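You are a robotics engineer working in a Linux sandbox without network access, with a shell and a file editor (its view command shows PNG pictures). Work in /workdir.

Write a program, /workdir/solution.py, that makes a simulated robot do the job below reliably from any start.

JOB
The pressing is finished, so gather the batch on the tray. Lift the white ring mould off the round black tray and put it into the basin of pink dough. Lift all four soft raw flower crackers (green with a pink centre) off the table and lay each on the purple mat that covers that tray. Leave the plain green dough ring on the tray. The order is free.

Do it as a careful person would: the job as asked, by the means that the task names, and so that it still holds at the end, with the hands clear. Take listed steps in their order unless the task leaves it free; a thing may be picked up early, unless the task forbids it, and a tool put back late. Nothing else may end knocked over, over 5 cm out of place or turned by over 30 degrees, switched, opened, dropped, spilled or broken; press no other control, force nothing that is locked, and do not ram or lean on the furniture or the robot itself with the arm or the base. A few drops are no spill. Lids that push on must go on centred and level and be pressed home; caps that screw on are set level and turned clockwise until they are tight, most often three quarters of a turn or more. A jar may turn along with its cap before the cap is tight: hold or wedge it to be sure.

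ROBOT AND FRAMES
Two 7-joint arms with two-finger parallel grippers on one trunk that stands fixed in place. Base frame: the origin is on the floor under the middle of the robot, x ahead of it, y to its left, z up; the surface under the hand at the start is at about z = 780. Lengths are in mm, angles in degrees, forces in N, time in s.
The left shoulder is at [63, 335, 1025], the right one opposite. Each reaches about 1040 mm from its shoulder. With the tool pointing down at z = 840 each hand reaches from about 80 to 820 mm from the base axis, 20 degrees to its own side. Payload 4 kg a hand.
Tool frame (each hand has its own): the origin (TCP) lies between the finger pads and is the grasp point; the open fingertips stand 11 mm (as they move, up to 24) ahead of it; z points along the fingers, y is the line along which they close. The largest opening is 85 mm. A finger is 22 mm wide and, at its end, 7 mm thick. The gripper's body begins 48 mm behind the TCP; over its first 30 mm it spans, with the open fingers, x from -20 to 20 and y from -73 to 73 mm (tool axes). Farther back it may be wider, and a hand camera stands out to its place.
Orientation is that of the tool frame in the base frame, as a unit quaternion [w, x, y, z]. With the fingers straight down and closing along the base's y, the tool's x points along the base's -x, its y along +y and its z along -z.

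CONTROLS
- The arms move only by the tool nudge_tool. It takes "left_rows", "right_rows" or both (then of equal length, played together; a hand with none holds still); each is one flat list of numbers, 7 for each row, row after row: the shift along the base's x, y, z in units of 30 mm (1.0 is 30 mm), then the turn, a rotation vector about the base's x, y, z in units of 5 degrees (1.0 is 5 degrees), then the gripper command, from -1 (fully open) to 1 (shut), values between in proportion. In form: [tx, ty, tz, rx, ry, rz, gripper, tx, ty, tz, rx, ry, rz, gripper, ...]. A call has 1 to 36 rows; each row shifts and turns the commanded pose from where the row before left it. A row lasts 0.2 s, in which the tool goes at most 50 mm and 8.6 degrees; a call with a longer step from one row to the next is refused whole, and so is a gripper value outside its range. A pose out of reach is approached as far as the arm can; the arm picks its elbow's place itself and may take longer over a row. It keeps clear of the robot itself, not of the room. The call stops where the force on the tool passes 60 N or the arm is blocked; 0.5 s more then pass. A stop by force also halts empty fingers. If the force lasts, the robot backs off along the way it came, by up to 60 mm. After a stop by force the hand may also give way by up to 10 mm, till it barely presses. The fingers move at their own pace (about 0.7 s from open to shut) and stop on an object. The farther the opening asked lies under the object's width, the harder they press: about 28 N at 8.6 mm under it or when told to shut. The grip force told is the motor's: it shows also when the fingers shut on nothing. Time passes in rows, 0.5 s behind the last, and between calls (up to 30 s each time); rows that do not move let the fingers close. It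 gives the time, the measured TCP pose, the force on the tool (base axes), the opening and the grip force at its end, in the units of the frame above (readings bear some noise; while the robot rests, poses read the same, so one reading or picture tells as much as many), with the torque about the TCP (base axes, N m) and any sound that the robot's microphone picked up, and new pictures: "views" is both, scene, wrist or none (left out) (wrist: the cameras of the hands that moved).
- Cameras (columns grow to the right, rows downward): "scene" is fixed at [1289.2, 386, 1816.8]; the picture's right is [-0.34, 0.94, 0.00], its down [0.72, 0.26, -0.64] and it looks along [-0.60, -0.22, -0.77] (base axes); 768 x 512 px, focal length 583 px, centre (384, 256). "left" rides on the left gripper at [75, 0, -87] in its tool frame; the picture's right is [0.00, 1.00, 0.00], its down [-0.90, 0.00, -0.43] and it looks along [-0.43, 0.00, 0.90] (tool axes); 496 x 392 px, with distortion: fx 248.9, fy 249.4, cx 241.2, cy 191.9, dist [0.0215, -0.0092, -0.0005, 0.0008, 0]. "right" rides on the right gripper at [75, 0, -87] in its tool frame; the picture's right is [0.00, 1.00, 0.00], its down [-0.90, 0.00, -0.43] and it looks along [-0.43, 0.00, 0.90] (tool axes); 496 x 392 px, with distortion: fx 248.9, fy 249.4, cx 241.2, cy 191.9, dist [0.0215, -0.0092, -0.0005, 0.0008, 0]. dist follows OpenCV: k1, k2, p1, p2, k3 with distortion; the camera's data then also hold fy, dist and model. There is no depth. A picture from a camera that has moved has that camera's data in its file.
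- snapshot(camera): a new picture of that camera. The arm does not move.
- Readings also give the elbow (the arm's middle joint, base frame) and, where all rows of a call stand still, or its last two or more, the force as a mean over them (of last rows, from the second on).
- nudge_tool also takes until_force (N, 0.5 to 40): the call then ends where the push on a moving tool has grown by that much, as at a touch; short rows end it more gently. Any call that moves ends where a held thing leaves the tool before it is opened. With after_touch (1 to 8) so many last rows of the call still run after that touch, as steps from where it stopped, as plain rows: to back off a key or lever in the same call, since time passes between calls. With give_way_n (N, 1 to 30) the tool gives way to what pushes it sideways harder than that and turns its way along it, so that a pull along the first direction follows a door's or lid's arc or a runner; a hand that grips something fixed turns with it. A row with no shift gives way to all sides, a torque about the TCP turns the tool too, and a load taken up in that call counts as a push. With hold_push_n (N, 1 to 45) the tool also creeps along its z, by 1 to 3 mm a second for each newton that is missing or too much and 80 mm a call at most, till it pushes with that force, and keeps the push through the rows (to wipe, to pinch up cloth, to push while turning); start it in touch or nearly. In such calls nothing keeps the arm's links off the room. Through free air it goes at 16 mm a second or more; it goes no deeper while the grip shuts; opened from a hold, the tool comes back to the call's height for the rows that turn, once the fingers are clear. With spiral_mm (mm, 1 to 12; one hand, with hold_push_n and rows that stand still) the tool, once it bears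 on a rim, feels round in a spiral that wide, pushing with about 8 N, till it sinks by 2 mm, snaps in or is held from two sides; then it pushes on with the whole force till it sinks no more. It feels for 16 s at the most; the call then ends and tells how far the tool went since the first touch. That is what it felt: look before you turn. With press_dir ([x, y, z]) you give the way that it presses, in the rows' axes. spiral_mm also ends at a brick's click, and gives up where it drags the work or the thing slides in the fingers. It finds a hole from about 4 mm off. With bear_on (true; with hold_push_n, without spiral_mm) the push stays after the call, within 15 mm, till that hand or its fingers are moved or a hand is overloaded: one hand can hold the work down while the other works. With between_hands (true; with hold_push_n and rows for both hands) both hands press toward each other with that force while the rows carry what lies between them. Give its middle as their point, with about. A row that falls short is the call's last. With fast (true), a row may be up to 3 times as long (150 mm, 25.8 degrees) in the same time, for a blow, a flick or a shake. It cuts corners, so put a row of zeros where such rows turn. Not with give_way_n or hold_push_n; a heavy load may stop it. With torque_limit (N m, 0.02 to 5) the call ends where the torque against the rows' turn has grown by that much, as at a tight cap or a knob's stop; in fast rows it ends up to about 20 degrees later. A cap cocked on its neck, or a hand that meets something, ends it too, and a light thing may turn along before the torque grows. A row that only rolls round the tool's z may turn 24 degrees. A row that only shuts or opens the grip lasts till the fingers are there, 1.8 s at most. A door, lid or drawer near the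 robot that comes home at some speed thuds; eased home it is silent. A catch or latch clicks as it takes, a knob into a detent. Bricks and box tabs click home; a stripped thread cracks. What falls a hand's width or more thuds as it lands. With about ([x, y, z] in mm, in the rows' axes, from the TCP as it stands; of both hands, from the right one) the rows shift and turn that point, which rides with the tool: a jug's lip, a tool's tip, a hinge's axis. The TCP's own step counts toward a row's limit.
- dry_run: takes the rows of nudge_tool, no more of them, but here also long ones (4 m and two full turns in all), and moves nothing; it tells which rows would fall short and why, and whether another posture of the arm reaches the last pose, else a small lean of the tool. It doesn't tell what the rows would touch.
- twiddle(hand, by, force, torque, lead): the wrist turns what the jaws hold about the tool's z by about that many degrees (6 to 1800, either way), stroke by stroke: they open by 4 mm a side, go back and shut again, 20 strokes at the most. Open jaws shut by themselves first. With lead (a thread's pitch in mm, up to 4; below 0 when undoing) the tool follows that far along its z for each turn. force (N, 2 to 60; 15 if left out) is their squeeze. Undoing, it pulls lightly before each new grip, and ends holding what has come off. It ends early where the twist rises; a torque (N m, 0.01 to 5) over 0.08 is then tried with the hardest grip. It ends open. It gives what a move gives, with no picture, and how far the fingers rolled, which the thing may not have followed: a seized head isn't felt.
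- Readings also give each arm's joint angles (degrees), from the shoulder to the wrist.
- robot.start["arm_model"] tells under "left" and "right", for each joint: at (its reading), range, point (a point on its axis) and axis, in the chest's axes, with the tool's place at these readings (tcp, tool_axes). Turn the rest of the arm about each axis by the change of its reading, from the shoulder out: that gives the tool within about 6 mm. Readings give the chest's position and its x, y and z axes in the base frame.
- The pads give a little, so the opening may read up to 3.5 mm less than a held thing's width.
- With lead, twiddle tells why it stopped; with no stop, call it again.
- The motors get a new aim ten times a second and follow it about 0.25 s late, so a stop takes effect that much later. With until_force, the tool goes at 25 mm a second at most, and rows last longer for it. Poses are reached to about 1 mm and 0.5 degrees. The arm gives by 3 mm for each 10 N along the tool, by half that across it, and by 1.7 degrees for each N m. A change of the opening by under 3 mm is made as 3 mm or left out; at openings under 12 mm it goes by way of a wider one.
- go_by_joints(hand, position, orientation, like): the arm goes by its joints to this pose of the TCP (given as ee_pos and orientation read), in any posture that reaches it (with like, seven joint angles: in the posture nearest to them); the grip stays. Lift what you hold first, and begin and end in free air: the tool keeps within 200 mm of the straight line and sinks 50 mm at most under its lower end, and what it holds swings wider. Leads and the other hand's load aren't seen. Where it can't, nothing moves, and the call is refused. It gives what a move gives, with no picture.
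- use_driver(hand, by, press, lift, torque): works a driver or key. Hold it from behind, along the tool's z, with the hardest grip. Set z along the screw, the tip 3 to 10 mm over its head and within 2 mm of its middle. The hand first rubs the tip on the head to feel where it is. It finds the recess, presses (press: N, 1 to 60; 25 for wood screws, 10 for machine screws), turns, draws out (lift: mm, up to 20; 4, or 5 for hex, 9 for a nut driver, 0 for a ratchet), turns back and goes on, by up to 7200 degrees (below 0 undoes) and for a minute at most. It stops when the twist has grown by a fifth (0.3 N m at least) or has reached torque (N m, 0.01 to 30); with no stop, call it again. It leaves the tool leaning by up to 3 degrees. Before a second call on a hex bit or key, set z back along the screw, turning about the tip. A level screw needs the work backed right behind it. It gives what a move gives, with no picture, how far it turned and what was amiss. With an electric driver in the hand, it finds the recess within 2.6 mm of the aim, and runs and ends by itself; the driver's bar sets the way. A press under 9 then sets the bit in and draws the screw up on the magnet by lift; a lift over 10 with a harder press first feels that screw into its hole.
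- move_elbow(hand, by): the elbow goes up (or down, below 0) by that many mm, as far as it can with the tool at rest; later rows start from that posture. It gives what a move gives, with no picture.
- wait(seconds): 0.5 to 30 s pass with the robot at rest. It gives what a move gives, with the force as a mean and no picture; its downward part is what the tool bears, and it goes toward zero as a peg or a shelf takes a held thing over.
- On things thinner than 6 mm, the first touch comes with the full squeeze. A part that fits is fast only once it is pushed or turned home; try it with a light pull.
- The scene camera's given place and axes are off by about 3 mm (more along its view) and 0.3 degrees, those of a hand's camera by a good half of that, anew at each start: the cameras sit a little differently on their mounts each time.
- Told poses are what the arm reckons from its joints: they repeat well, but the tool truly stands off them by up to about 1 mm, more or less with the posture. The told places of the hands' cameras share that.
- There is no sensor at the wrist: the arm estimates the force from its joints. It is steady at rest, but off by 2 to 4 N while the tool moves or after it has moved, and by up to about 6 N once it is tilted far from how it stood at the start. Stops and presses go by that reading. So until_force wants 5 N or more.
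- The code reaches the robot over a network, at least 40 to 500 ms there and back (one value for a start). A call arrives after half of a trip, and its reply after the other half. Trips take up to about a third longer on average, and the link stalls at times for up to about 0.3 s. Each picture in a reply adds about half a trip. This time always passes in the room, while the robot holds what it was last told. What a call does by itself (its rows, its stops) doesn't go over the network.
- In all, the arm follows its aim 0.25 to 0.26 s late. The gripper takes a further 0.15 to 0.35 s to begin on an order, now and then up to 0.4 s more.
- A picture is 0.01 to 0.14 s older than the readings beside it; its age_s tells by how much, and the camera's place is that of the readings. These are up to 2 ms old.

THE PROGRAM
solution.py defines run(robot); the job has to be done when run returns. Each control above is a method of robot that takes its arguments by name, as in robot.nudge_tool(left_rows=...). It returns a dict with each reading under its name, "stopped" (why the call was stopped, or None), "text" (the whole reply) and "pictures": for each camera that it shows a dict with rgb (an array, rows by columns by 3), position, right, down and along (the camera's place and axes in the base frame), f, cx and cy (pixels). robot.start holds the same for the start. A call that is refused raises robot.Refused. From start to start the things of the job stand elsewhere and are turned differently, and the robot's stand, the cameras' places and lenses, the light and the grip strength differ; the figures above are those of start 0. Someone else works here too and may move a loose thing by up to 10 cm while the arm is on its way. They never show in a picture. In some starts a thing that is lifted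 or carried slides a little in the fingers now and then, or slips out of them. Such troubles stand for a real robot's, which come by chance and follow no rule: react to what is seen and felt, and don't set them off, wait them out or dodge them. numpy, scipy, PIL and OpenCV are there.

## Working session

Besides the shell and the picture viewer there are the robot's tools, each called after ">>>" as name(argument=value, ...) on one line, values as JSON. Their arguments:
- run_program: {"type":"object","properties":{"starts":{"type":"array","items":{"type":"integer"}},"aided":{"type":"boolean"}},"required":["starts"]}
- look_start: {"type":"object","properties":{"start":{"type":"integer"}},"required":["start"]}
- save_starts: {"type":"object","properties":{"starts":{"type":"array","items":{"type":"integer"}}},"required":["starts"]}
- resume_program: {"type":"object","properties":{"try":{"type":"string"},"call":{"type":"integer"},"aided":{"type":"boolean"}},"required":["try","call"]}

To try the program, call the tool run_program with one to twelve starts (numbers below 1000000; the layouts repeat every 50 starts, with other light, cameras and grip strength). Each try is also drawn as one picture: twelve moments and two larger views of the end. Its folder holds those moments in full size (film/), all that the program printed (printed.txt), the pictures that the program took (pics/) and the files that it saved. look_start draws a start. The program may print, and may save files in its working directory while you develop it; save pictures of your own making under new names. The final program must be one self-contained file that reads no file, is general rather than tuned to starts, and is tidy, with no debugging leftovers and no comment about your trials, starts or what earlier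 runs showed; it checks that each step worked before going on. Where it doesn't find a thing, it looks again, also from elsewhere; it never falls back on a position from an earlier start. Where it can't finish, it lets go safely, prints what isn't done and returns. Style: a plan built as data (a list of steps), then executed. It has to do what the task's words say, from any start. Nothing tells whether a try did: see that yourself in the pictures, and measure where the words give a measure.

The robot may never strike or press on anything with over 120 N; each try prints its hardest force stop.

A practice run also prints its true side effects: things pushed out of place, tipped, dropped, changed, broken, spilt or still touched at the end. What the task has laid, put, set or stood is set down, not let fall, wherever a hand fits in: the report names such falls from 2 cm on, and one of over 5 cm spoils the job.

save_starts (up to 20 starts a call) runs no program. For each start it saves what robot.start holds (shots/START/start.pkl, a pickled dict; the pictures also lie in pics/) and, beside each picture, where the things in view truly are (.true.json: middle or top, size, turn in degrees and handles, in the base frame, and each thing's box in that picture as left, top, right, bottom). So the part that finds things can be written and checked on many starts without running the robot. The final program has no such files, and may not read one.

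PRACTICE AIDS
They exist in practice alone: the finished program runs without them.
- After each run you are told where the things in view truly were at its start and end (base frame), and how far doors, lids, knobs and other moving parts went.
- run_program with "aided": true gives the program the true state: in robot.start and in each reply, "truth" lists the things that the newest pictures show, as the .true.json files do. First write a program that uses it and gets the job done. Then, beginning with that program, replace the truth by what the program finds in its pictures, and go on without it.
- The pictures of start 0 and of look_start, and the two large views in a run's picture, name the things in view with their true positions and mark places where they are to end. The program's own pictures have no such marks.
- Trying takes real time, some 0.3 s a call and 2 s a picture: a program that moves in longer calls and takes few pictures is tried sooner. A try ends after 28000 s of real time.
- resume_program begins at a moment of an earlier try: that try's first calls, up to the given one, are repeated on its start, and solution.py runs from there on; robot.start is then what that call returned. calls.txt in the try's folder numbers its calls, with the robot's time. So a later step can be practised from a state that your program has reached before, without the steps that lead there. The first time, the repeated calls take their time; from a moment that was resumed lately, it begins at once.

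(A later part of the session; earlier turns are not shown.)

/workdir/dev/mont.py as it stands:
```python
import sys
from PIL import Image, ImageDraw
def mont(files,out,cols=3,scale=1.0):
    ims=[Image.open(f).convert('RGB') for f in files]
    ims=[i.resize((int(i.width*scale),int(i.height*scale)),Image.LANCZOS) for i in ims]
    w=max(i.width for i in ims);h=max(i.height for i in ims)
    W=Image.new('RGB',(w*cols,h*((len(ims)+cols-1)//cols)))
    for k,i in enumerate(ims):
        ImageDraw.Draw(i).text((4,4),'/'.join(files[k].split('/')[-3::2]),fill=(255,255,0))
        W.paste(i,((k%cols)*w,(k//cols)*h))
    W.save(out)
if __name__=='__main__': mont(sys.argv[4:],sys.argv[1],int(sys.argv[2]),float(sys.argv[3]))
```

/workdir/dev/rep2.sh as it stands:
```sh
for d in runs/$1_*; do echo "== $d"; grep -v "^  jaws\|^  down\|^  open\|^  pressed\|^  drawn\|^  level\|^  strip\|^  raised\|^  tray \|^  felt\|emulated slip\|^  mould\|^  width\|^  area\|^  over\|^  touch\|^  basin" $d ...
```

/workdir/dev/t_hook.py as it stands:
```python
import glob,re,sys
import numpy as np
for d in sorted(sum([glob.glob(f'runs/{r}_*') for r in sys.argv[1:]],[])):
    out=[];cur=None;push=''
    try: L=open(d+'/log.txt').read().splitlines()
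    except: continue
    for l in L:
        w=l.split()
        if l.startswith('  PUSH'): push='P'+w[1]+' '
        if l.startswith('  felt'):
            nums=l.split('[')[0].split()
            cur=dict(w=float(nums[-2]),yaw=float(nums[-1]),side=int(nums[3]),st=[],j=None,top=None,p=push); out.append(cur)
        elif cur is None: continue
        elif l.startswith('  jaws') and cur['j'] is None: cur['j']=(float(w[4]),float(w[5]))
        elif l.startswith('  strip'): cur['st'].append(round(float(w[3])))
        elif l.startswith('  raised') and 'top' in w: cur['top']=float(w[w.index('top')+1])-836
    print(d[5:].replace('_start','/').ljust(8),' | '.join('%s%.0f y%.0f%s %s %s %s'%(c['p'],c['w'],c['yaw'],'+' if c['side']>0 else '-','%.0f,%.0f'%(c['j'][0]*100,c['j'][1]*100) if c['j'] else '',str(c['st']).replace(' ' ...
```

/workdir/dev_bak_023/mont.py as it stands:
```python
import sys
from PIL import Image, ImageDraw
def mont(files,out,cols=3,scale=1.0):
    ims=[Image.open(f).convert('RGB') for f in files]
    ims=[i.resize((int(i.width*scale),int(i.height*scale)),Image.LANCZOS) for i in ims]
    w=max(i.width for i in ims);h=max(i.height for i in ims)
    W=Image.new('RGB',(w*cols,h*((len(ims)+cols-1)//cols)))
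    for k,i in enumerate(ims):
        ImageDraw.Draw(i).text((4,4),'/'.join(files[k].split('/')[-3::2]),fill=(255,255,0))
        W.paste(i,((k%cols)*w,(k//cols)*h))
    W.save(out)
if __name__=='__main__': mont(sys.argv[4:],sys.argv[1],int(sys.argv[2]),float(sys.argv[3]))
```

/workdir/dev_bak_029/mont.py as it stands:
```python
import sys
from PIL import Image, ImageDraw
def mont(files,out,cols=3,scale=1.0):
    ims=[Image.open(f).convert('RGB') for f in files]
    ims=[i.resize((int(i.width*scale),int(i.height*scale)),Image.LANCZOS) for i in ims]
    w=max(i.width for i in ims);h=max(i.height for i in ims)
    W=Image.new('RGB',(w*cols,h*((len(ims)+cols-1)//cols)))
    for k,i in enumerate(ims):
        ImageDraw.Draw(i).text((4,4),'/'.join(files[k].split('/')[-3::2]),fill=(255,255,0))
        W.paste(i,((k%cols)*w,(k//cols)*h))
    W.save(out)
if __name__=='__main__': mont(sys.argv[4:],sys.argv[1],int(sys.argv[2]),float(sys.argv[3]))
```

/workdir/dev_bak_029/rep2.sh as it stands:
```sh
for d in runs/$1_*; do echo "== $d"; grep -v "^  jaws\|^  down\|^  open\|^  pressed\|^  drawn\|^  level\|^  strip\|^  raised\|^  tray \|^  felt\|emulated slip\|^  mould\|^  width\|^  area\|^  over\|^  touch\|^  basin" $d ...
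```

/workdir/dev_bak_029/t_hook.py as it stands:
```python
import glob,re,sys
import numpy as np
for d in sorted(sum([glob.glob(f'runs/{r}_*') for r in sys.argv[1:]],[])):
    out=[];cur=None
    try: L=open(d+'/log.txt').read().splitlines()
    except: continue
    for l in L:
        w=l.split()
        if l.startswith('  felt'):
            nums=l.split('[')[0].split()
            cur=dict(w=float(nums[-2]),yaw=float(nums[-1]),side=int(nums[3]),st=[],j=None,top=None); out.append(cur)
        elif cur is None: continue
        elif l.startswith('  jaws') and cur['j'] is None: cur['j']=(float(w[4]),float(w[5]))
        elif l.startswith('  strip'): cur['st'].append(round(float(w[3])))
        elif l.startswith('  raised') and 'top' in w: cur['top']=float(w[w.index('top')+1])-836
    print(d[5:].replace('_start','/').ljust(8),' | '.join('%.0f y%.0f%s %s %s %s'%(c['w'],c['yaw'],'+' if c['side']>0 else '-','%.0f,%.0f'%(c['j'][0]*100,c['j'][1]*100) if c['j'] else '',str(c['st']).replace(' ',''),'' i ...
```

>>> run_program(starts=[103,102,209,267,158,214,211,168], aided=true)

```text
start 103: the program ran to its end; ended at 287 s after 157 calls; force stops 0; side effects: none; picture: runs/036_start103/film.png
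truly, at the start (base frame, mm): ring mould middle [394.0, -36.0, 842.0], turned -111.0 degrees; pink dough basin middle [783.0, 500.0, 863.0], turned -90.0 degrees; raw flower cracker middle [352.0, -285.0, 784.0]; round tray top top [449.0, 58.0, 832.0], turned -90.0 degrees; raw flower cracker middle [361.0, -399.0, 784.0]; raw flower cracker middle [485.0, -256.0, 785.0]; raw flower cracker middle [500.0, -399.0, 784.0]; net mat middle [439.0, 53.0, 835.0], its own corners [[300.0, 193.0, 835.0], [302.0, -85.0, 835.0], [560.0, -101.0, 835.0], [579.0, 191.0, 835.0]], 100% lying open; net mat middle [448.0, 58.0, 834.0], its own corners [[318.0, 207.0, 834.0], [296.0, -74.0, 834.0], [578.0, -92.0, 834.0], [583.0, 204.0, 834.0]], 100% lying open; net mat middle [453.0, 62.0, 833.0], its own corners [[311.0, 208.0, 833.0], [320.0, -94.0, 833.0], [595.0, -84.0, 833.0], [585.0, 216.0, 833.0]], 100% lying open; round footed tray middle [449.0, 58.0, 806.0], turned -90.0 degrees; green dough ring middle [436.0, 192.0, 839.0]
truly, at the end (base frame, mm): ring mould middle [848.0, 543.0, 793.0], turned -108.0 degrees; pink dough basin middle [783.0, 500.0, 863.0], turned -90.0 degrees; raw flower cracker middle [527.0, 129.0, 841.0]; round tray top top [449.0, 58.0, 832.0], turned -90.0 degrees; raw flower cracker middle [399.0, -27.0, 840.0]; raw flower cracker middle [367.0, 99.0, 841.0]; raw flower cracker middle [527.0, 14.0, 841.0]; pink dough plunger middle [392.0, 459.0, 815.0], turned 16.0 degrees; pink dough press middle [388.0, 473.0, 813.0], turned 16.0 degrees; green dough paddle middle [366.0, 676.0, 932.0], turned 121.0 degrees; pink dough paddle middle [652.0, 487.0, 893.0], turned 30.0 degrees; packing strap offcut middle [562.0, 386.0, 780.0], its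 own corners [[465.0, 369.0, 780.0], [459.0, 352.0, 780.0], [664.0, 405.0, 780.0], [660.0, 419.0, 780.0]], 100% lying open; green dough ring middle [438.0, 191.0, 839.0]; green dough middle [486.0, 761.0, 844.0]

start 102: the program ran to its end; ended at 247 s after 128 calls; force stops 0; side effects: none; picture: runs/036_start102/film.png
truly, at the start (base frame, mm): ring mould middle [581.0, 23.0, 842.0], turned 110.0 degrees; pink dough basin middle [784.0, 500.0, 863.0], turned -90.0 degrees; raw flower cracker middle [352.0, -285.0, 784.0]; round tray top top [449.0, 58.0, 832.0], turned -90.0 degrees; raw flower cracker middle [361.0, -399.0, 784.0]; raw flower cracker middle [485.0, -256.0, 785.0]; raw flower cracker middle [500.0, -399.0, 784.0]; net mat middle [440.0, 53.0, 835.0], its own corners [[300.0, 193.0, 835.0], [302.0, -85.0, 835.0], [562.0, -101.0, 835.0], [579.0, 191.0, 835.0]], 100% lying open; net mat middle [448.0, 58.0, 834.0], its own corners [[318.0, 207.0, 834.0], [296.0, -74.0, 834.0], [578.0, -92.0, 834.0], [583.0, 204.0, 834.0]], 100% lying open; net mat middle [453.0, 62.0, 833.0], its own corners [[311.0, 208.0, 833.0], [320.0, -94.0, 833.0], [595.0, -84.0, 833.0], [585.0, 216.0, 833.0]], 100% lying open; round footed tray middle [449.0, 58.0, 806.0], turned -90.0 degrees; green dough ring middle [436.0, 192.0, 839.0]
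truly, at the end (base frame, mm): ring mould middle [846.0, 548.0, 793.0], turned 113.0 degrees; pink dough basin middle [784.0, 500.0, 863.0], turned -90.0 degrees; raw flower cracker middle [521.0, 84.0, 840.0]; round tray top top [449.0, 58.0, 832.0], turned -90.0 degrees; raw flower cracker middle [495.0, -7.0, 840.0]; raw flower cracker middle [360.0, 98.0, 841.0]; raw flower cracker middle [392.0, -13.0, 840.0]; pink dough plunger middle [392.0, 459.0, 815.0], turned 16.0 degrees; pink dough press middle [388.0, 472.0, 813.0], turned 16.0 degrees; green dough paddle middle [366.0, 676.0, 932.0], turned 121.0 degrees; pink dough paddle middle [653.0, 487.0, 893.0], turned 29.0 degrees; packing strap offcut middle [562.0, 386.0, 780.0], its own corners [[465.0, 369.0, 780.0], [459.0, 352.0, 780.0], [664.0, 405.0, 780.0], [660.0, 419.0, 780.0]], 100% lying open; green dough ring middle [441.0, 189.0, 839.0]; green dough middle [486.0, 761.0, 844.0]

start 209: the program ran to its end; ended at 395 s after 175 calls; force stops 0; side effects: none; picture: runs/036_start209/film.png
truly, at the start (base frame, mm): ring mould middle [399.0, -71.0, 842.0], turned 134.0 degrees; pink dough basin middle [783.0, 450.0, 863.0], turned -90.0 degrees; raw flower cracker middle [352.0, -335.0, 784.0]; round tray top top [449.0, 8.0, 832.0], turned -90.0 degrees; raw flower cracker middle [361.0, -449.0, 784.0]; raw flower cracker middle [485.0, -306.0, 785.0]; raw flower cracker middle [500.0, -449.0, 784.0]; green dough ring middle [436.0, 142.0, 839.0]; net mat middle [441.0, 3.0, 835.0], its own corners [[300.0, 143.0, 835.0], [304.0, -135.0, 835.0], [563.0, -150.0, 835.0], [579.0, 142.0, 835.0]], 100% lying open; net mat middle [448.0, 8.0, 834.0], its own corners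 [[318.0, 157.0, 834.0], [297.0, -124.0, 834.0], [578.0, -142.0, 834.0], [583.0, 154.0, 834.0]], 100% lying open; net mat middle [453.0, 12.0, 833.0], its own corners [[311.0, 158.0, 833.0], [320.0, -143.0, 833.0], [595.0, -134.0, 833.0], [585.0, 166.0, 833.0]], 100% lying open; round footed tray middle [449.0, 8.0, 806.0], turned -90.0 degrees; pink dough plunger middle [392.0, 409.0, 815.0], turned 16.0 degrees
truly, at the end (base frame, mm): ring mould middle [848.0, 493.0, 793.0], turned 133.0 degrees; pink dough basin middle [783.0, 450.0, 863.0], turned -90.0 degrees; raw flower cracker middle [489.0, -78.0, 842.0]; round tray top top [449.0, 8.0, 832.0], turned -90.0 degrees; raw flower cracker middle [386.0, -45.0, 840.0]; raw flower cracker middle [379.0, 52.0, 841.0]; raw flower cracker middle [480.0, 27.0, 840.0]; green dough paddle middle [366.0, 626.0, 932.0], turned 121.0 degrees; pink dough plunger middle [392.0, 409.0, 815.0], turned 16.0 degrees; pink dough press middle [388.0, 423.0, 813.0], turned 16.0 degrees; pink dough paddle middle [653.0, 437.0, 893.0], turned 30.0 degrees; green dough middle [486.0, 711.0, 844.0]; packing strap offcut middle [562.0, 336.0, 780.0], its own corners [[465.0, 319.0, 780.0], [459.0, 302.0, 780.0], [664.0, 355.0, 780.0], [660.0, 369.0, 780.0]], 100% lying open; green dough basin middle [476.0, 757.0, 863.0], turned -90.0 degrees; green dough plunger middle [547.0, 779.0, 935.0], turned 103.0 degrees; green dough ring middle [454.0, 144.0, 839.0]

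start 267: the program ran to its end; ended at 235 s after 128 calls; force stops 0; side effects: none; picture: runs/036_start267/film.png
truly, at the start (base frame, mm): ring mould middle [510.0, 9.0, 842.0], turned 75.0 degrees; pink dough basin middle [733.0, 500.0, 863.0], turned -90.0 degrees; raw flower cracker middle [302.0, -285.0, 784.0]; round tray top top [399.0, 58.0, 832.0], turned -90.0 degrees; raw flower cracker middle [311.0, -399.0, 784.0]; raw flower cracker middle [435.0, -256.0, 785.0]; raw flower cracker middle [450.0, -399.0, 784.0]; net mat middle [390.0, 53.0, 835.0], its own corners [[250.0, 193.0, 835.0], [252.0, -85.0, 835.0], [513.0, -101.0, 835.0], [529.0, 192.0, 835.0]], 100% lying open; net mat middle [398.0, 58.0, 834.0], its own corners [[268.0, 207.0, 834.0], [246.0, -74.0, 834.0], [528.0, -92.0, 834.0], [533.0, 204.0, 834.0]], 100% lying open; net mat middle [403.0, 62.0, 833.0], its own corners [[261.0, 208.0, 833.0], [270.0, -94.0, 833.0], [545.0, -84.0, 833.0], [535.0, 216.0, 833.0]], 100% lying open; round footed tray middle [399.0, 58.0, 806.0], turned -90.0 degrees; green dough ring middle [386.0, 192.0, 839.0]
truly, at the end (base frame, mm): ring mould middle [797.0, 545.0, 793.0], turned 80.0 degrees; pink dough basin middle [733.0, 500.0, 863.0], turned -90.0 degrees; raw flower cracker middle [454.0, -23.0, 841.0]; round tray top top [399.0, 58.0, 832.0], turned -90.0 degrees; raw flower cracker middle [343.0, -9.0, 840.0]; raw flower cracker middle [322.0, 97.0, 841.0]; raw flower cracker middle [489.0, 94.0, 840.0]; pink dough plunger middle [342.0, 459.0, 815.0], turned 16.0 degrees; pink dough press middle [338.0, 473.0, 813.0], turned 16.0 degrees; green dough paddle middle [316.0, 676.0, 932.0], turned 121.0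 degrees; pink dough paddle middle [602.0, 487.0, 893.0], turned 30.0 degrees; bamboo stick middle [449.0, 451.0, 782.0], turned -86.0 degrees; packing strap offcut middle [512.0, 386.0, 780.0], its own corners [[415.0, 369.0, 780.0], [409.0, 352.0, 780.0], [614.0, 405.0, 780.0], [610.0, 419.0, 780.0]], 100% lying open; green dough ring middle [390.0, 190.0, 839.0]; pink dough middle [674.0, 484.0, 806.0]; green dough middle [436.0, 761.0, 844.0]

start 158: the program ran to its end; ended at 229 s after 122 calls; force stops 0; side effects: none; picture: runs/036_start158/film.png
truly, at the start (base frame, mm): ring mould middle [378.0, -79.0, 842.0], turned 174.0 degrees; pink dough basin middle [734.0, 450.0, 863.0], turned -90.0 degrees; raw flower cracker middle [302.0, -335.0, 784.0]; round tray top top [399.0, 8.0, 832.0], turned -90.0 degrees; raw flower cracker middle [311.0, -449.0, 784.0]; raw flower cracker middle [435.0, -306.0, 785.0]; raw flower cracker middle [450.0, -449.0, 784.0]; net mat middle [390.0, 3.0, 835.0], its own corners [[250.0, 143.0, 835.0], [252.0, -135.0, 835.0], [512.0, -151.0, 835.0], [529.0, 142.0, 835.0]], 100% lying open; net mat middle [398.0, 8.0, 834.0], its own corners [[268.0, 157.0, 834.0], [246.0, -124.0, 834.0], [528.0, -142.0, 834.0], [533.0, 154.0, 834.0]], 100% lying open; net mat middle [403.0, 12.0, 833.0], its own corners [[261.0, 158.0, 833.0], [270.0, -144.0, 833.0], [545.0, -134.0, 833.0], [535.0, 166.0, 833.0]], 100% lying open; green dough ring middle [386.0, 142.0, 839.0]; round footed tray middle [399.0, 8.0, 806.0], turned -90.0 degrees
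truly, at the end (base frame, mm): ring mould middle [795.0, 497.0, 793.0], turned 172.0 degrees; pink dough basin middle [734.0, 450.0, 863.0], turned -90.0 degrees; raw flower cracker middle [334.0, -63.0, 840.0]; round tray top top [399.0, 8.0, 832.0], turned -90.0 degrees; raw flower cracker middle [440.0, -66.0, 840.0]; raw flower cracker middle [314.0, 49.0, 841.0]; raw flower cracker middle [472.0, 46.0, 841.0]; green dough paddle middle [316.0, 626.0, 932.0], turned 121.0 degrees; pink dough plunger middle [342.0, 409.0, 815.0], turned 16.0 degrees; pink dough press middle [338.0, 422.0, 813.0], turned 16.0 degrees; pink dough paddle middle [603.0, 437.0, 893.0], turned 30.0 degrees; packing strap offcut middle [512.0, 336.0, 780.0], its own corners [[415.0, 319.0, 780.0], [409.0, 302.0, 780.0], [614.0, 355.0, 780.0], [610.0, 369.0, 780.0]], 100% lying open; green dough middle [436.0, 711.0, 844.0]; green dough plunger middle [498.0, 779.0, 935.0], turned 103.0 degrees; green dough basin middle [426.0, 757.0, 863.0], turned -90.0 degrees; pink dough middle [674.0, 434.0, 806.0]

start 214: the program ran to its end; ended at 293 s after 129 calls; force stops 0; side effects: none; picture: runs/036_start214/film.png
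truly, at the start (base frame, mm): ring mould middle [447.0, -8.0, 842.0], turned -64.0 degrees; pink dough basin middle [734.0, 450.0, 863.0], turned -90.0 degrees; raw flower cracker middle [302.0, -335.0, 784.0]; round tray top top [399.0, 8.0, 832.0], turned -90.0 degrees; raw flower cracker middle [311.0, -449.0, 784.0]; raw flower cracker middle [435.0, -306.0, 785.0]; raw flower cracker middle [450.0, -449.0, 784.0]; net mat middle [390.0, 3.0, 835.0], its own corners [[250.0, 143.0, 835.0], [252.0, -135.0, 835.0], [512.0, -151.0, 835.0], [529.0, 142.0, 835.0]], 100% lying open; net mat middle [398.0, 8.0, 834.0], its own corners [[268.0, 157.0, 834.0], [246.0, -124.0, 834.0], [528.0, -142.0, 834.0], [533.0, 154.0, 834.0]], 100% lying open; green dough ring middle [386.0, 142.0, 839.0]; net mat middle [403.0, 12.0, 833.0], its own corners [[261.0, 158.0, 833.0], [270.0, -144.0, 833.0], [545.0, -134.0, 833.0], [535.0, 166.0, 833.0]], 100% lying open; round footed tray middle [399.0, 8.0, 806.0], turned -90.0 degrees; pink dough plunger middle [342.0, 409.0, 815.0], turned 16.0 degrees
truly, at the end (base frame, mm): ring mould middle [794.0, 494.0, 793.0], turned -65.0 degrees; pink dough basin middle [734.0, 450.0, 863.0], turned -90.0 degrees; raw flower cracker middle [375.0, -110.0, 841.0]; round tray top top [399.0, 8.0, 832.0], turned -90.0 degrees; raw flower cracker middle [455.0, -61.0, 840.0]; raw flower cracker middle [316.0, 48.0, 841.0]; raw flower cracker middle [472.0, 44.0, 841.0]; green dough paddle middle [316.0, 626.0, 932.0], turned 121.0 degrees; pink dough plunger middle [342.0, 409.0, 815.0], turned 16.0 degrees; pink dough press middle [338.0, 422.0, 813.0], turned 16.0 degrees; pink dough paddle middle [603.0, 437.0, 893.0], turned 30.0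 degrees; packing strap offcut middle [512.0, 336.0, 780.0], its own corners [[415.0, 319.0, 780.0], [409.0, 302.0, 780.0], [614.0, 355.0, 780.0], [610.0, 369.0, 780.0]], 100% lying open; green dough middle [436.0, 711.0, 844.0]; green dough plunger middle [498.0, 779.0, 935.0], turned 103.0 degrees; green dough basin middle [426.0, 757.0, 863.0], turned -90.0 degrees; pink dough middle [674.0, 434.0, 806.0]

start 211: the program ran to its end; ended at 214 s after 122 calls; force stops 0; side effects: none; picture: runs/036_start211/film.png
truly, at the start (base frame, mm): ring mould middle [448.0, 57.0, 842.0], turned -66.0 degrees; pink dough basin middle [734.0, 500.0, 863.0], turned -90.0 degrees; raw flower cracker middle [302.0, -285.0, 784.0]; round tray top top [399.0, 58.0, 832.0], turned -90.0 degrees; raw flower cracker middle [311.0, -399.0, 784.0]; raw flower cracker middle [435.0, -256.0, 785.0]; raw flower cracker middle [450.0, -399.0, 784.0]; net mat middle [390.0, 53.0, 835.0], its own corners [[250.0, 193.0, 835.0], [252.0, -85.0, 835.0], [512.0, -101.0, 835.0], [529.0, 192.0, 835.0]], 100% lying open; net mat middle [398.0, 58.0, 834.0], its own corners [[268.0, 207.0, 834.0], [246.0, -74.0, 834.0], [528.0, -92.0, 834.0], [532.0, 204.0, 834.0]], 100% lying open; net mat middle [403.0, 62.0, 833.0], its own corners [[261.0, 208.0, 833.0], [270.0, -94.0, 833.0], [545.0, -84.0, 833.0], [535.0, 216.0, 833.0]], 100% lying open; green dough ring middle [386.0, 192.0, 839.0]; round footed tray middle [399.0, 58.0, 806.0], turned -90.0 degrees
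truly, at the end (base frame, mm): ring mould middle [794.0, 544.0, 793.0], turned -60.0 degrees; pink dough basin middle [734.0, 500.0, 863.0], turned -90.0 degrees; raw flower cracker middle [336.0, -22.0, 840.0]; round tray top top [399.0, 58.0, 832.0], turned -90.0 degrees; raw flower cracker middle [438.0, -15.0, 840.0]; raw flower cracker middle [313.0, 97.0, 841.0]; raw flower cracker middle [487.0, 93.0, 840.0]; pink dough plunger middle [342.0, 459.0, 815.0], turned 16.0 degrees; pink dough press middle [338.0, 472.0, 813.0], turned 16.0 degrees; green dough paddle middle [316.0, 676.0, 932.0], turned 121.0 degrees; pink dough paddle middle [603.0, 487.0, 893.0], turned 30.0 degrees; packing strap offcut middle [512.0, 386.0, 780.0], its own corners [[415.0, 369.0, 780.0], [409.0, 352.0, 780.0], [614.0, 405.0, 780.0], [610.0, 419.0, 780.0]], 100% lying open; green dough ring middle [386.0, 192.0, 839.0]; pink dough middle [674.0, 484.0, 806.0]; green dough middle [436.0, 761.0, 844.0]; green dough plunger middle [498.0, 829.0, 935.0], turned 103.0 degrees

start 168: the program ran to its end; ended at 246 s after 122 calls; force stops 0; side effects: none; picture: runs/036_start168/film.png
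truly, at the start (base frame, mm): ring mould middle [299.0, -42.0, 844.0], turned 28.0 degrees; pink dough basin middle [734.0, 450.0, 863.0], turned -90.0 degrees; raw flower cracker middle [302.0, -335.0, 784.0]; round tray top top [399.0, 8.0, 832.0], turned -90.0 degrees; raw flower cracker middle [311.0, -449.0, 784.0]; raw flower cracker middle [435.0, -306.0, 785.0]; raw flower cracker middle [450.0, -449.0, 784.0]; net mat middle [390.0, 3.0, 836.0], its own corners [[250.0, 142.0, 835.0], [252.0, -134.0, 835.0], [512.0, -151.0, 835.0], [529.0, 142.0, 835.0]], 100% lying open; net mat middle [398.0, 8.0, 834.0], its own corners [[268.0, 157.0, 834.0], [246.0, -123.0, 834.0], [528.0, -142.0, 834.0], [533.0, 154.0, 834.0]], 100% lying open; net mat middle [403.0, 12.0, 833.0], its own corners [[261.0, 158.0, 833.0], [270.0, -144.0, 833.0], [545.0, -134.0, 833.0], [535.0, 166.0, 833.0]], 100% lying open; round footed tray middle [399.0, 8.0, 806.0], turned -90.0 degrees; green dough ring middle [386.0, 142.0, 839.0]
truly, at the end (base frame, mm): ring mould middle [795.0, 491.0, 793.0], turned 29.0 degrees; pink dough basin middle [734.0, 450.0, 863.0], turned -90.0 degrees; raw flower cracker middle [330.0, -66.0, 840.0]; round tray top top [399.0, 8.0, 832.0], turned -90.0 degrees; raw flower cracker middle [450.0, -52.0, 840.0]; raw flower cracker middle [328.0, 46.0, 841.0]; raw flower cracker middle [474.0, 46.0, 841.0]; green dough paddle middle [316.0, 626.0, 932.0], turned 121.0 degrees; pink dough plunger middle [342.0, 409.0, 815.0], turned 16.0 degrees; pink dough press middle [338.0, 422.0, 813.0], turned 16.0 degrees; pink dough paddle middle [603.0, 437.0, 893.0], turned 30.0 degrees; bamboo stick middle [449.0, 401.0, 782.0], turned -86.0 degrees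; packing strap offcut middle [512.0, 336.0, 780.0], its own corners [[415.0, 319.0, 780.0], [409.0, 302.0, 780.0], [614.0, 355.0, 780.0], [610.0, 369.0, 780.0]], 100% lying open; green dough middle [436.0, 711.0, 844.0]; green dough plunger middle [498.0, 779.0, 935.0], turned 103.0 degrees; green dough basin middle [426.0, 757.0, 863.0], turned -90.0 degrees
```

```bash
cd /workdir; python3 dev/t_hook.py 036; sh dev/rep2.sh 036 | grep -v PUSH; python3 dev/mont.py v/a.png 4 0.9 $(for d in runs/036_*; do ls $d/pics/*_right.png | tail -2 | head -1; done)
```

```text
036/102  P6 89 y130+ 99,92 [9] t11 | P6 86 y270+ 100,88 [-5] t11 | P6 87 y260+ 95,97 [8] t13 | P6 87 y130+ 83,78 [-13] t12
036/103  P6 93 y130+ 100,82 [11] t11 | P6 92 y270+ 100,92 [-5,25,-41,14,-45,12] t16 | P6 90 y250+ 96,93 [2] t12 | P6 92 y130+ 74,77 [6] t12
036/158  P6 89 y260+ 97,94 [-9] t11 | P6 88 y260+ 100,93 [-8] t12 | P6 88 y130+ 88,78 [7] t12 | P6 89 y270+ 100,95 [-9] t11
036/168  P6 86 y260+ 92,85 [7] t11 | P6 86 y270+ 100,99 [-1] t13 | P6 86 y130+ 73,79 [-15] t12 | P6 86 y270+ 100,81 [-12] t11
036/209  P6 89 y130+ 97,82 [10] t11 | P6 88 y100- 100,80 [11,-10,-1,17,-69] t17 | P6 87 y260+ 99,97 [8] t12 | P6 88 y130+ 84,68 [-8] t12 | P6 90 y180+ 88,100 [3] t21
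036/211  P6 88 y260+ 90,86 [-10] t11 | P6 87 y260+ 97,99 [8] t12 | P6 87 y130+ 73,79 [5] t12 | P6 87 y270+ 99,61 [0] t12
036/214  P6 86 y260+ 99,94 [-7] t11 | P6 85 y250+ 96,96 [-11] t13 | P6 85 y120+ 93,71 [-9] t12 | P6 85 y270+ 100,94 [8,-7] t13
036/267  P6 91 y260+ 88,90 [-6] t11 | P6 88 y260+ 91,97 [7] t13 | P6 89 y270+ 100,92 [-5] t11 | P6 90 y130+ 62,81 [-16] t12
== runs/036_start102
== runs/036_start103
== runs/036_start158
== runs/036_start168
== runs/036_start209
== runs/036_start211
== runs/036_start214
== runs/036_start267
```

View /workdir/v/a.png

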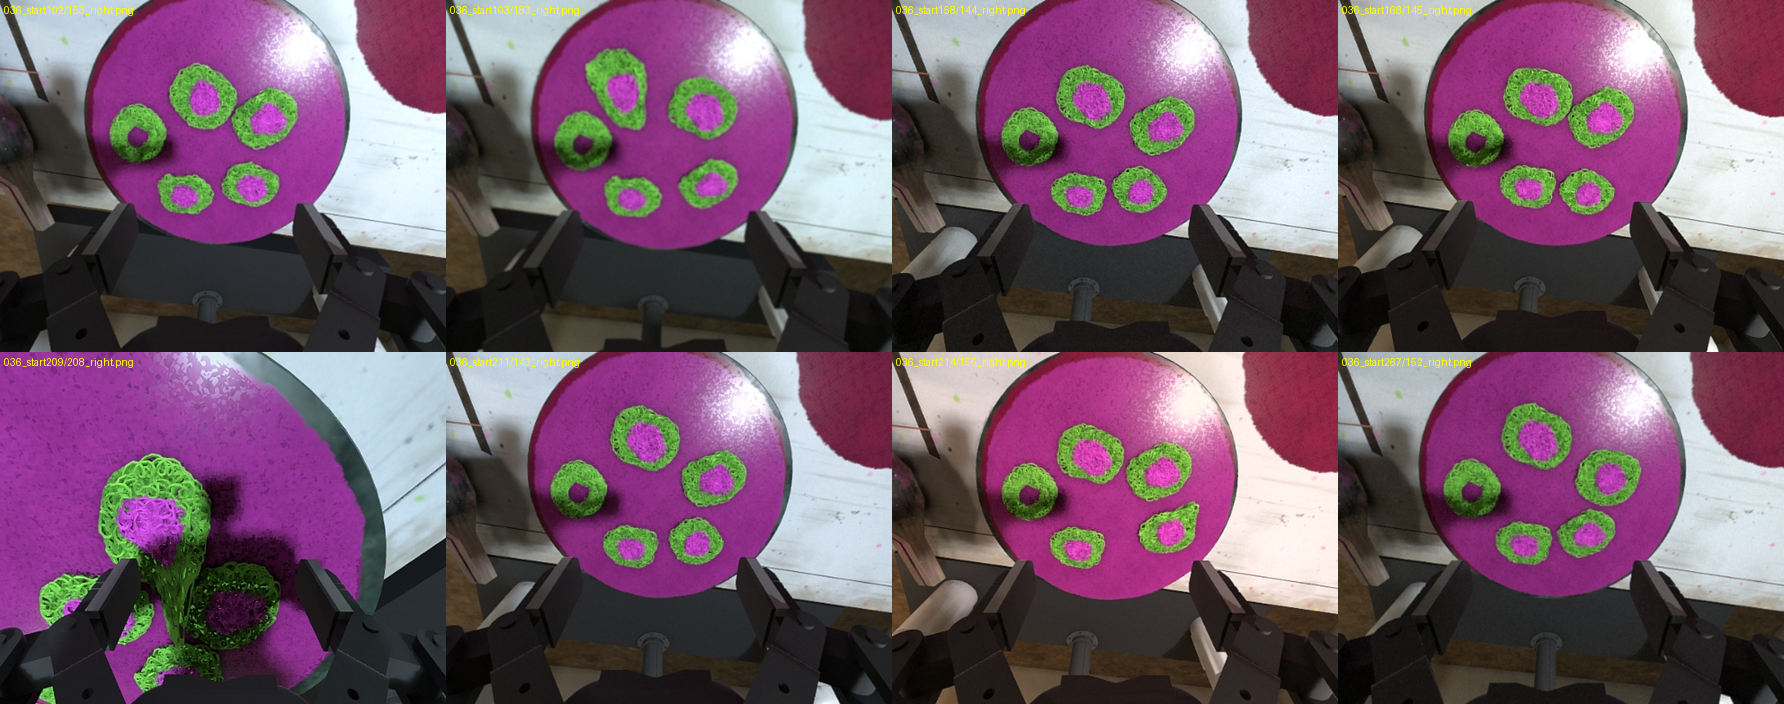

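```bash
cd /workdir; for s in 209 103 214; do echo == $s; awk '/PUSH/{n++} n==(S==214?4:2)' S=$s runs/036_start$s/log.txt | cut -c1-130 | sed 's/ gf [-0-9.]*//; s/; w/w/' | head -32; done; ls runs/036_start209/pics | grep right.png | sed -n 14,48p | tr '\n' ' '
```

```text
== 209
  PUSH 6
  felt     t 130 -1 779.81 True 0.50 87.67 100.00 [20.0, 31.3, 25.1, 126.2, -19.4, 35.3, -60.4]
  level    t 133  w 85.5 Fz 4.2 tipz 780.1 | z 784 top 793 rel 3.9 d -7 -8 r 356
  jaws     t 137 1.00 1.00 0.80 w 58.4 Fz 5.1 tipz 779.4 | z 787 top 798 rel 7.6 d -9 -3 r 361
  jaws     t 139 0.99 0.98 0.79 w 57.8 Fz -1.5 tipz 860.4 | z 868 top 880 rel 7.6 d -8 -2 r 361
  jaws     t 143 1.00 0.99 0.75 w 57.8 Fz -0.9 tipz 860.6 | z 869 top 880 rel 8.4 d -8 -2 r 88
  down     t 146  w 57.8 Fz 1.3 tipz 837.9 | z 846 top 858 rel 8.1 d -9 -3 r 89
  open     t 149  w 85.1 Fz 0.7 tipz 838.3 | z 841 top 849 rel 2.7 d -7 5 r 81
  strip    t 149 11.45 31.05 w 85.1 Fz 0.7 tipz 838.3 | z 841 top 849 rel 2.7 d -7 5 r 81
  pressed  t 155  w 31.4 Fz 3.7 tipz 845.6 | z 842 top 850 rel -3.6 d -7 -21 r 81
  drawn    t 159  w 86.5 Fz 1.9 tipz 853.7 | z 843 top 866 rel -10.7 d -7 -40 r 75
  raised   t 163 [13.4 16.2] w 85.1 Fz -1.5 tipz 884.0 | z 848 top 885 rel -36.0 d -2 -16 r 54
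  strip    t 165 -10.37 32.13 w 85.1 Fz 0.8 tipz 843.7 | z 841 top 848 rel -2.7 d -1 -17 r 55
  pressed  t 171  w 32.0 Fz 2.7 tipz 844.5 | z 841 top 847 rel -3.5 d -15 -27 r 84
  drawn    t 175  w 84.8 Fz -1.3 tipz 851.9 | z 841 top 848 rel -10.9 d -16 -11 r 95
  raised   t 179 None w 85.1 Fz -1.6 tipz 884.2 | z 856 top 887 rel -28.2 d 31 -8 r 108
  strip    t 182 -0.61 40.00 w 84.8 Fz 0.4 tipz 843.5 | z 841 top 849 rel -2.5 d 29 -10 r 108
  pressed  t 187  w 40.9 Fz -0.8 tipz 842.9 | z 841 top 848 rel -1.9 d 44 -12 r 136
  drawn    t 191  w 85.1 Fz 0.9 tipz 851.9 | z 841 top 848 rel -10.9 d 44 9 r 137
  raised   t 195 [ 7.5 30.2] w 85.1 Fz -1.8 tipz 883.1 | z 850 top 884 rel -33.1 d 39 13 r 131
  strip    t 197 17.03 25.47 w 85.1 Fz 1.4 tipz 842.6 | z 841 top 848 rel -1.6 d 42 10 r 135
  pressed  t 203  w 26.7 Fz 0.4 tipz 842.7 | z 842 top 849 rel -0.7 d 29 -41 r 149
  drawn    t 207  w 84.8 Fz 2.9 tipz 852.8 | z 843 top 868 rel -9.8 d 31 -57 r 139
  raised   t 211 None w 85.1 Fz -1.1 tipz 883.3 | z 867 top 895 rel -16.3 d 5 -63 r 136
  strip    t 213 -68.84 24.00 w 85.1 Fz 2.6 tipz 843.0 | z 841 top 848 rel -2.0 d -3 -78 r 149
  pressed  t 220  w 23.8 Fz -0.2 tipz 843.0 | z 841 top 849 rel -2.0 d -4 -48 r 148
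  drawn    t 224  w 85.1 Fz 0.2 tipz 852.0 | z 840 top 849 rel -12.0 d -3 -18 r 148
  raised   t 228 [0.1 2.3] w 85.1 Fz -1.4 tipz 883.2 | z 841 top 853 rel -42.2 d -3 -18 r 148
  tray     t 232  [446.   8.] laid 1 on [[16.0, 124.0], [-76.0, 42.0], [134.0, 48.0]] | err [-3.  0.]
== 103
  PUSH 6
  felt     t 106 1 780.01 True 1.30 91.83 270.00 [-5.6, 32.2, -18.4, 123.4, 14.0, 35.4, 67.3]
  level    t 109  w 85.2 Fz 2.7 tipz 779.8 | z 784 top 792 rel 4.2 d 5 6 r 359
  jaws     t 111 1.00 1.00 0.92 w 57.2 Fz 0.7 tipz 779.6 | z 785 top 794 rel 5.4 d 5 2 r 360
  jaws     t 113 1.00 1.00 0.93 w 56.8 Fz -1.0 tipz 860.5 | z 856 top 874 rel -4.5 d 7 2 r 362
  jaws     t 116 1.00 1.00 0.95 w 56.8 Fz 0.4 tipz 860.3 | z 854 top 870 rel -6.3 d 5 2 r 84
  down     t 119  w 57.6 Fz 5.1 tipz 839.5 | z 843 top 855 rel 3.5 d 5 4 r 84
  open     t 121  w 85.5 Fz 1.1 tipz 838.1 | z 846 top 862 rel 7.9 d 4 12 r 83
  strip    t 121 -4.97 37.53 w 85.5 Fz 1.1 tipz 838.1 | z 846 top 862 rel 7.9 d 4 12 r 83
  pressed  t 126  w 36.4 Fz 0.4 tipz 843.2 | z 857 top 888 rel 13.8 d 9 4 r 89
  drawn    t 129  w 85.2 Fz 0.5 tipz 851.6 | z 866 top 893 rel 14.4 d 8 27 r 91
  raised   t 132 None w 85.2 Fz -1.3 tipz 884.0 | z 868 top 892 rel -16.0 d 1 20 r 99
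  strip    t 134 24.93 24.00 w 85.2 Fz 2.6 tipz 842.7 | z 852 top 870 rel 9.3 d -2 20 r 102
  pressed  t 140  w 22.8 Fz 3.7 tipz 846.2 | z 846 top 859 rel -0.2 d -4 -7 r 103
  drawn    t 143  w 85.2 Fz 2.9 tipz 853.0 | z 841 top 852 rel -12.0 d -5 -32 r 101
  raised   t 146 [10.6 10. ] w 85.2 Fz -2.1 tipz 883.9 | z 842 top 854 rel -41.9 d -5 -32 r 101
  strip    t 148 -41.18 24.00 w 85.2 Fz 3.3 tipz 844.6 | z 841 top 852 rel -3.6 d -4 -32 r 101
  pressed  t 153  w 24.1 Fz 4.3 tipz 845.1 | z 840 top 848 rel -5.1 d -4 -3 r 101
  drawn    t 156  w 85.2 Fz 1.5 tipz 852.7 | z 841 top 850 rel -11.7 d -3 23 r 102
  raised   t 159 [13.  22.1] w 84.8 Fz -1.1 tipz 883.6 | z 841 top 851 rel -42.6 d -3 23 r 102
  strip    t 161 14.40 28.10 w 85.2 Fz 2.0 tipz 844.0 | z 841 top 850 rel -3.0 d -3 23 r 102
  pressed  t 166  w 27.9 Fz 4.7 tipz 844.7 | z 841 top 850 rel -3.7 d -3 -6 r 102
  drawn    t 170  w 85.2 Fz 3.1 tipz 853.3 | z 841 top 850 rel -12.3 d -3 -35 r 103
  raised   t 173 [6.9 5.8] w 85.2 Fz -2.0 tipz 883.6 | z 841 top 852 rel -42.6 d -3 -36 r 103
  strip    t 174 -44.99 24.00 w 85.2 Fz 3.7 tipz 844.7 | z 841 top 850 rel -3.7 d -3 -35 r 103
  pressed  t 180  w 24.1 Fz 2.8 tipz 844.8 | z 840 top 848 rel -4.8 d -3 -4 r 102
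  drawn    t 183  w 85.2 Fz 0.8 tipz 852.1 | z 841 top 850 rel -11.1 d -2 22 r 104
  raised   t 186 [15.2 23.7] w 85.2 Fz -1.9 tipz 883.2 | z 841 top 851 rel -42.2 d -2 22 r 103
  strip    t 188 11.66 30.84 w 85.2 Fz 0.6 tipz 843.5 | z 841 top 851 rel -2.5 d -3 22 r 104
  pressed  t 193  w 31.2 Fz 2.5 tipz 844.2 | z 841 top 851 rel -3.2 d -2 -5 r 103
  drawn    t 196  w 85.2 Fz 1.9 tipz 853.0 | z 841 top 851 rel -12.0 d -2 -30 r 103
  raised   t 199 [ 2.7 14.1] w 85.2 Fz -1.2 tipz 883.2 | z 841 top 852 rel -42.2 d -3 -31 r 103
== 214
  PUSH 6
  felt     t 233 1 779.00 True 3.10 85.35 270.00 [9.4, 26.9, 12.7, 134.7, -11.1, 28.0, 102.7]
  level    t 236  w 85.6 Fz 4.8 tipz 779.4 | z 785 top 794 rel 5.6 d 3 8 r 354
  jaws     t 239 0.93 1.00 0.94 w 55.6 Fz 6.8 tipz 779.6 | z 790 top 803 rel 10.4 d 5 3 r 356
  jaws     t 242 0.92 1.00 0.90 w 54.4 Fz -1.5 tipz 860.6 | z 872 top 885 rel 11.4 d 4 1 r 356
  jaws     t 245 0.87 1.00 0.85 w 54.4 Fz -0.7 tipz 860.0 | z 871 top 884 rel 11.0 d 5 1 r 96
  down     t 248  w 54.4 Fz 1.0 tipz 838.3 | z 849 top 862 rel 10.7 d 5 1 r 96
  open     t 250  w 85.2 Fz 0.0 tipz 838.1 | z 841 top 850 rel 2.9 d 18 9 r 108
  strip    t 250 7.52 34.98 w 85.2 Fz 0.0 tipz 838.1 | z 841 top 850 rel 2.9 d 18 9 r 108
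  pressed  t 257  w 35.6 Fz 1.6 tipz 843.8 | z 842 top 850 rel -1.8 d 27 -16 r 116
  drawn    t 261  w 86.0 Fz 1.7 tipz 852.7 | z 847 top 866 rel -5.7 d 25 -28 r 114
  raised   t 265 [ 8.6 33.4] w 85.2 Fz -1.5 tipz 884.4 | z 841 top 849 rel -43.4 d 24 -6 r 118
  strip    t 267 -6.98 35.52 w 85.2 Fz 0.5 tipz 844.0 | z 841 top 849 rel -3.0 d 23 -6 r 117
  pressed  t 273  w 35.2 Fz 1.8 tipz 844.2 | z 841 top 848 rel -3.2 d 25 19 r 118
  drawn    t 277  w 85.2 Fz 0.1 tipz 852.7 | z 841 top 849 rel -11.7 d 24 43 r 118
  raised   t 281 [0.7 6.3] w 85.2 Fz -2.7 tipz 883.8 | z 841 top 849 rel -42.8 d 22 45 r 117
  tray     t 284  [402.   4.] laid 4 on [[-90.0, 38.0], [-2.0, 122.0], [-32.0, -112.0], [64.0, -70.0], [68.0, 38.0]] | err [ 3. -4
064_right.png 067_right.png 069_right.png 072_right.png 077_right.png 078_right.png 080_right.png 081_right.png 084_right.png 087_right.png 089_right.png 090_right.png 091_right.png 092_right.png 095_right.png 098_right.png 099_right.png 100_right.png 101_right.png 104_right.png 106_right.png 107_right.png 108_right.png 109_right.png 112_right.png 114_right.png 116_right.png 117_right.png 118_right.png 121_right.png 123_right.png 124_right.png 125_right.png 127_right.png 130_right.png 
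```

```bash
cd /workdir; P=runs/036_start209/pics; python3 dev/mont.py v/a.png 5 0.8 $(for n in 072 077 078 081 084 087 089 090 091 092 095 098 099 100 101 104 106 107 108 109; do echo $P/${n}_right.png; done)
```

```text
(no output)
```

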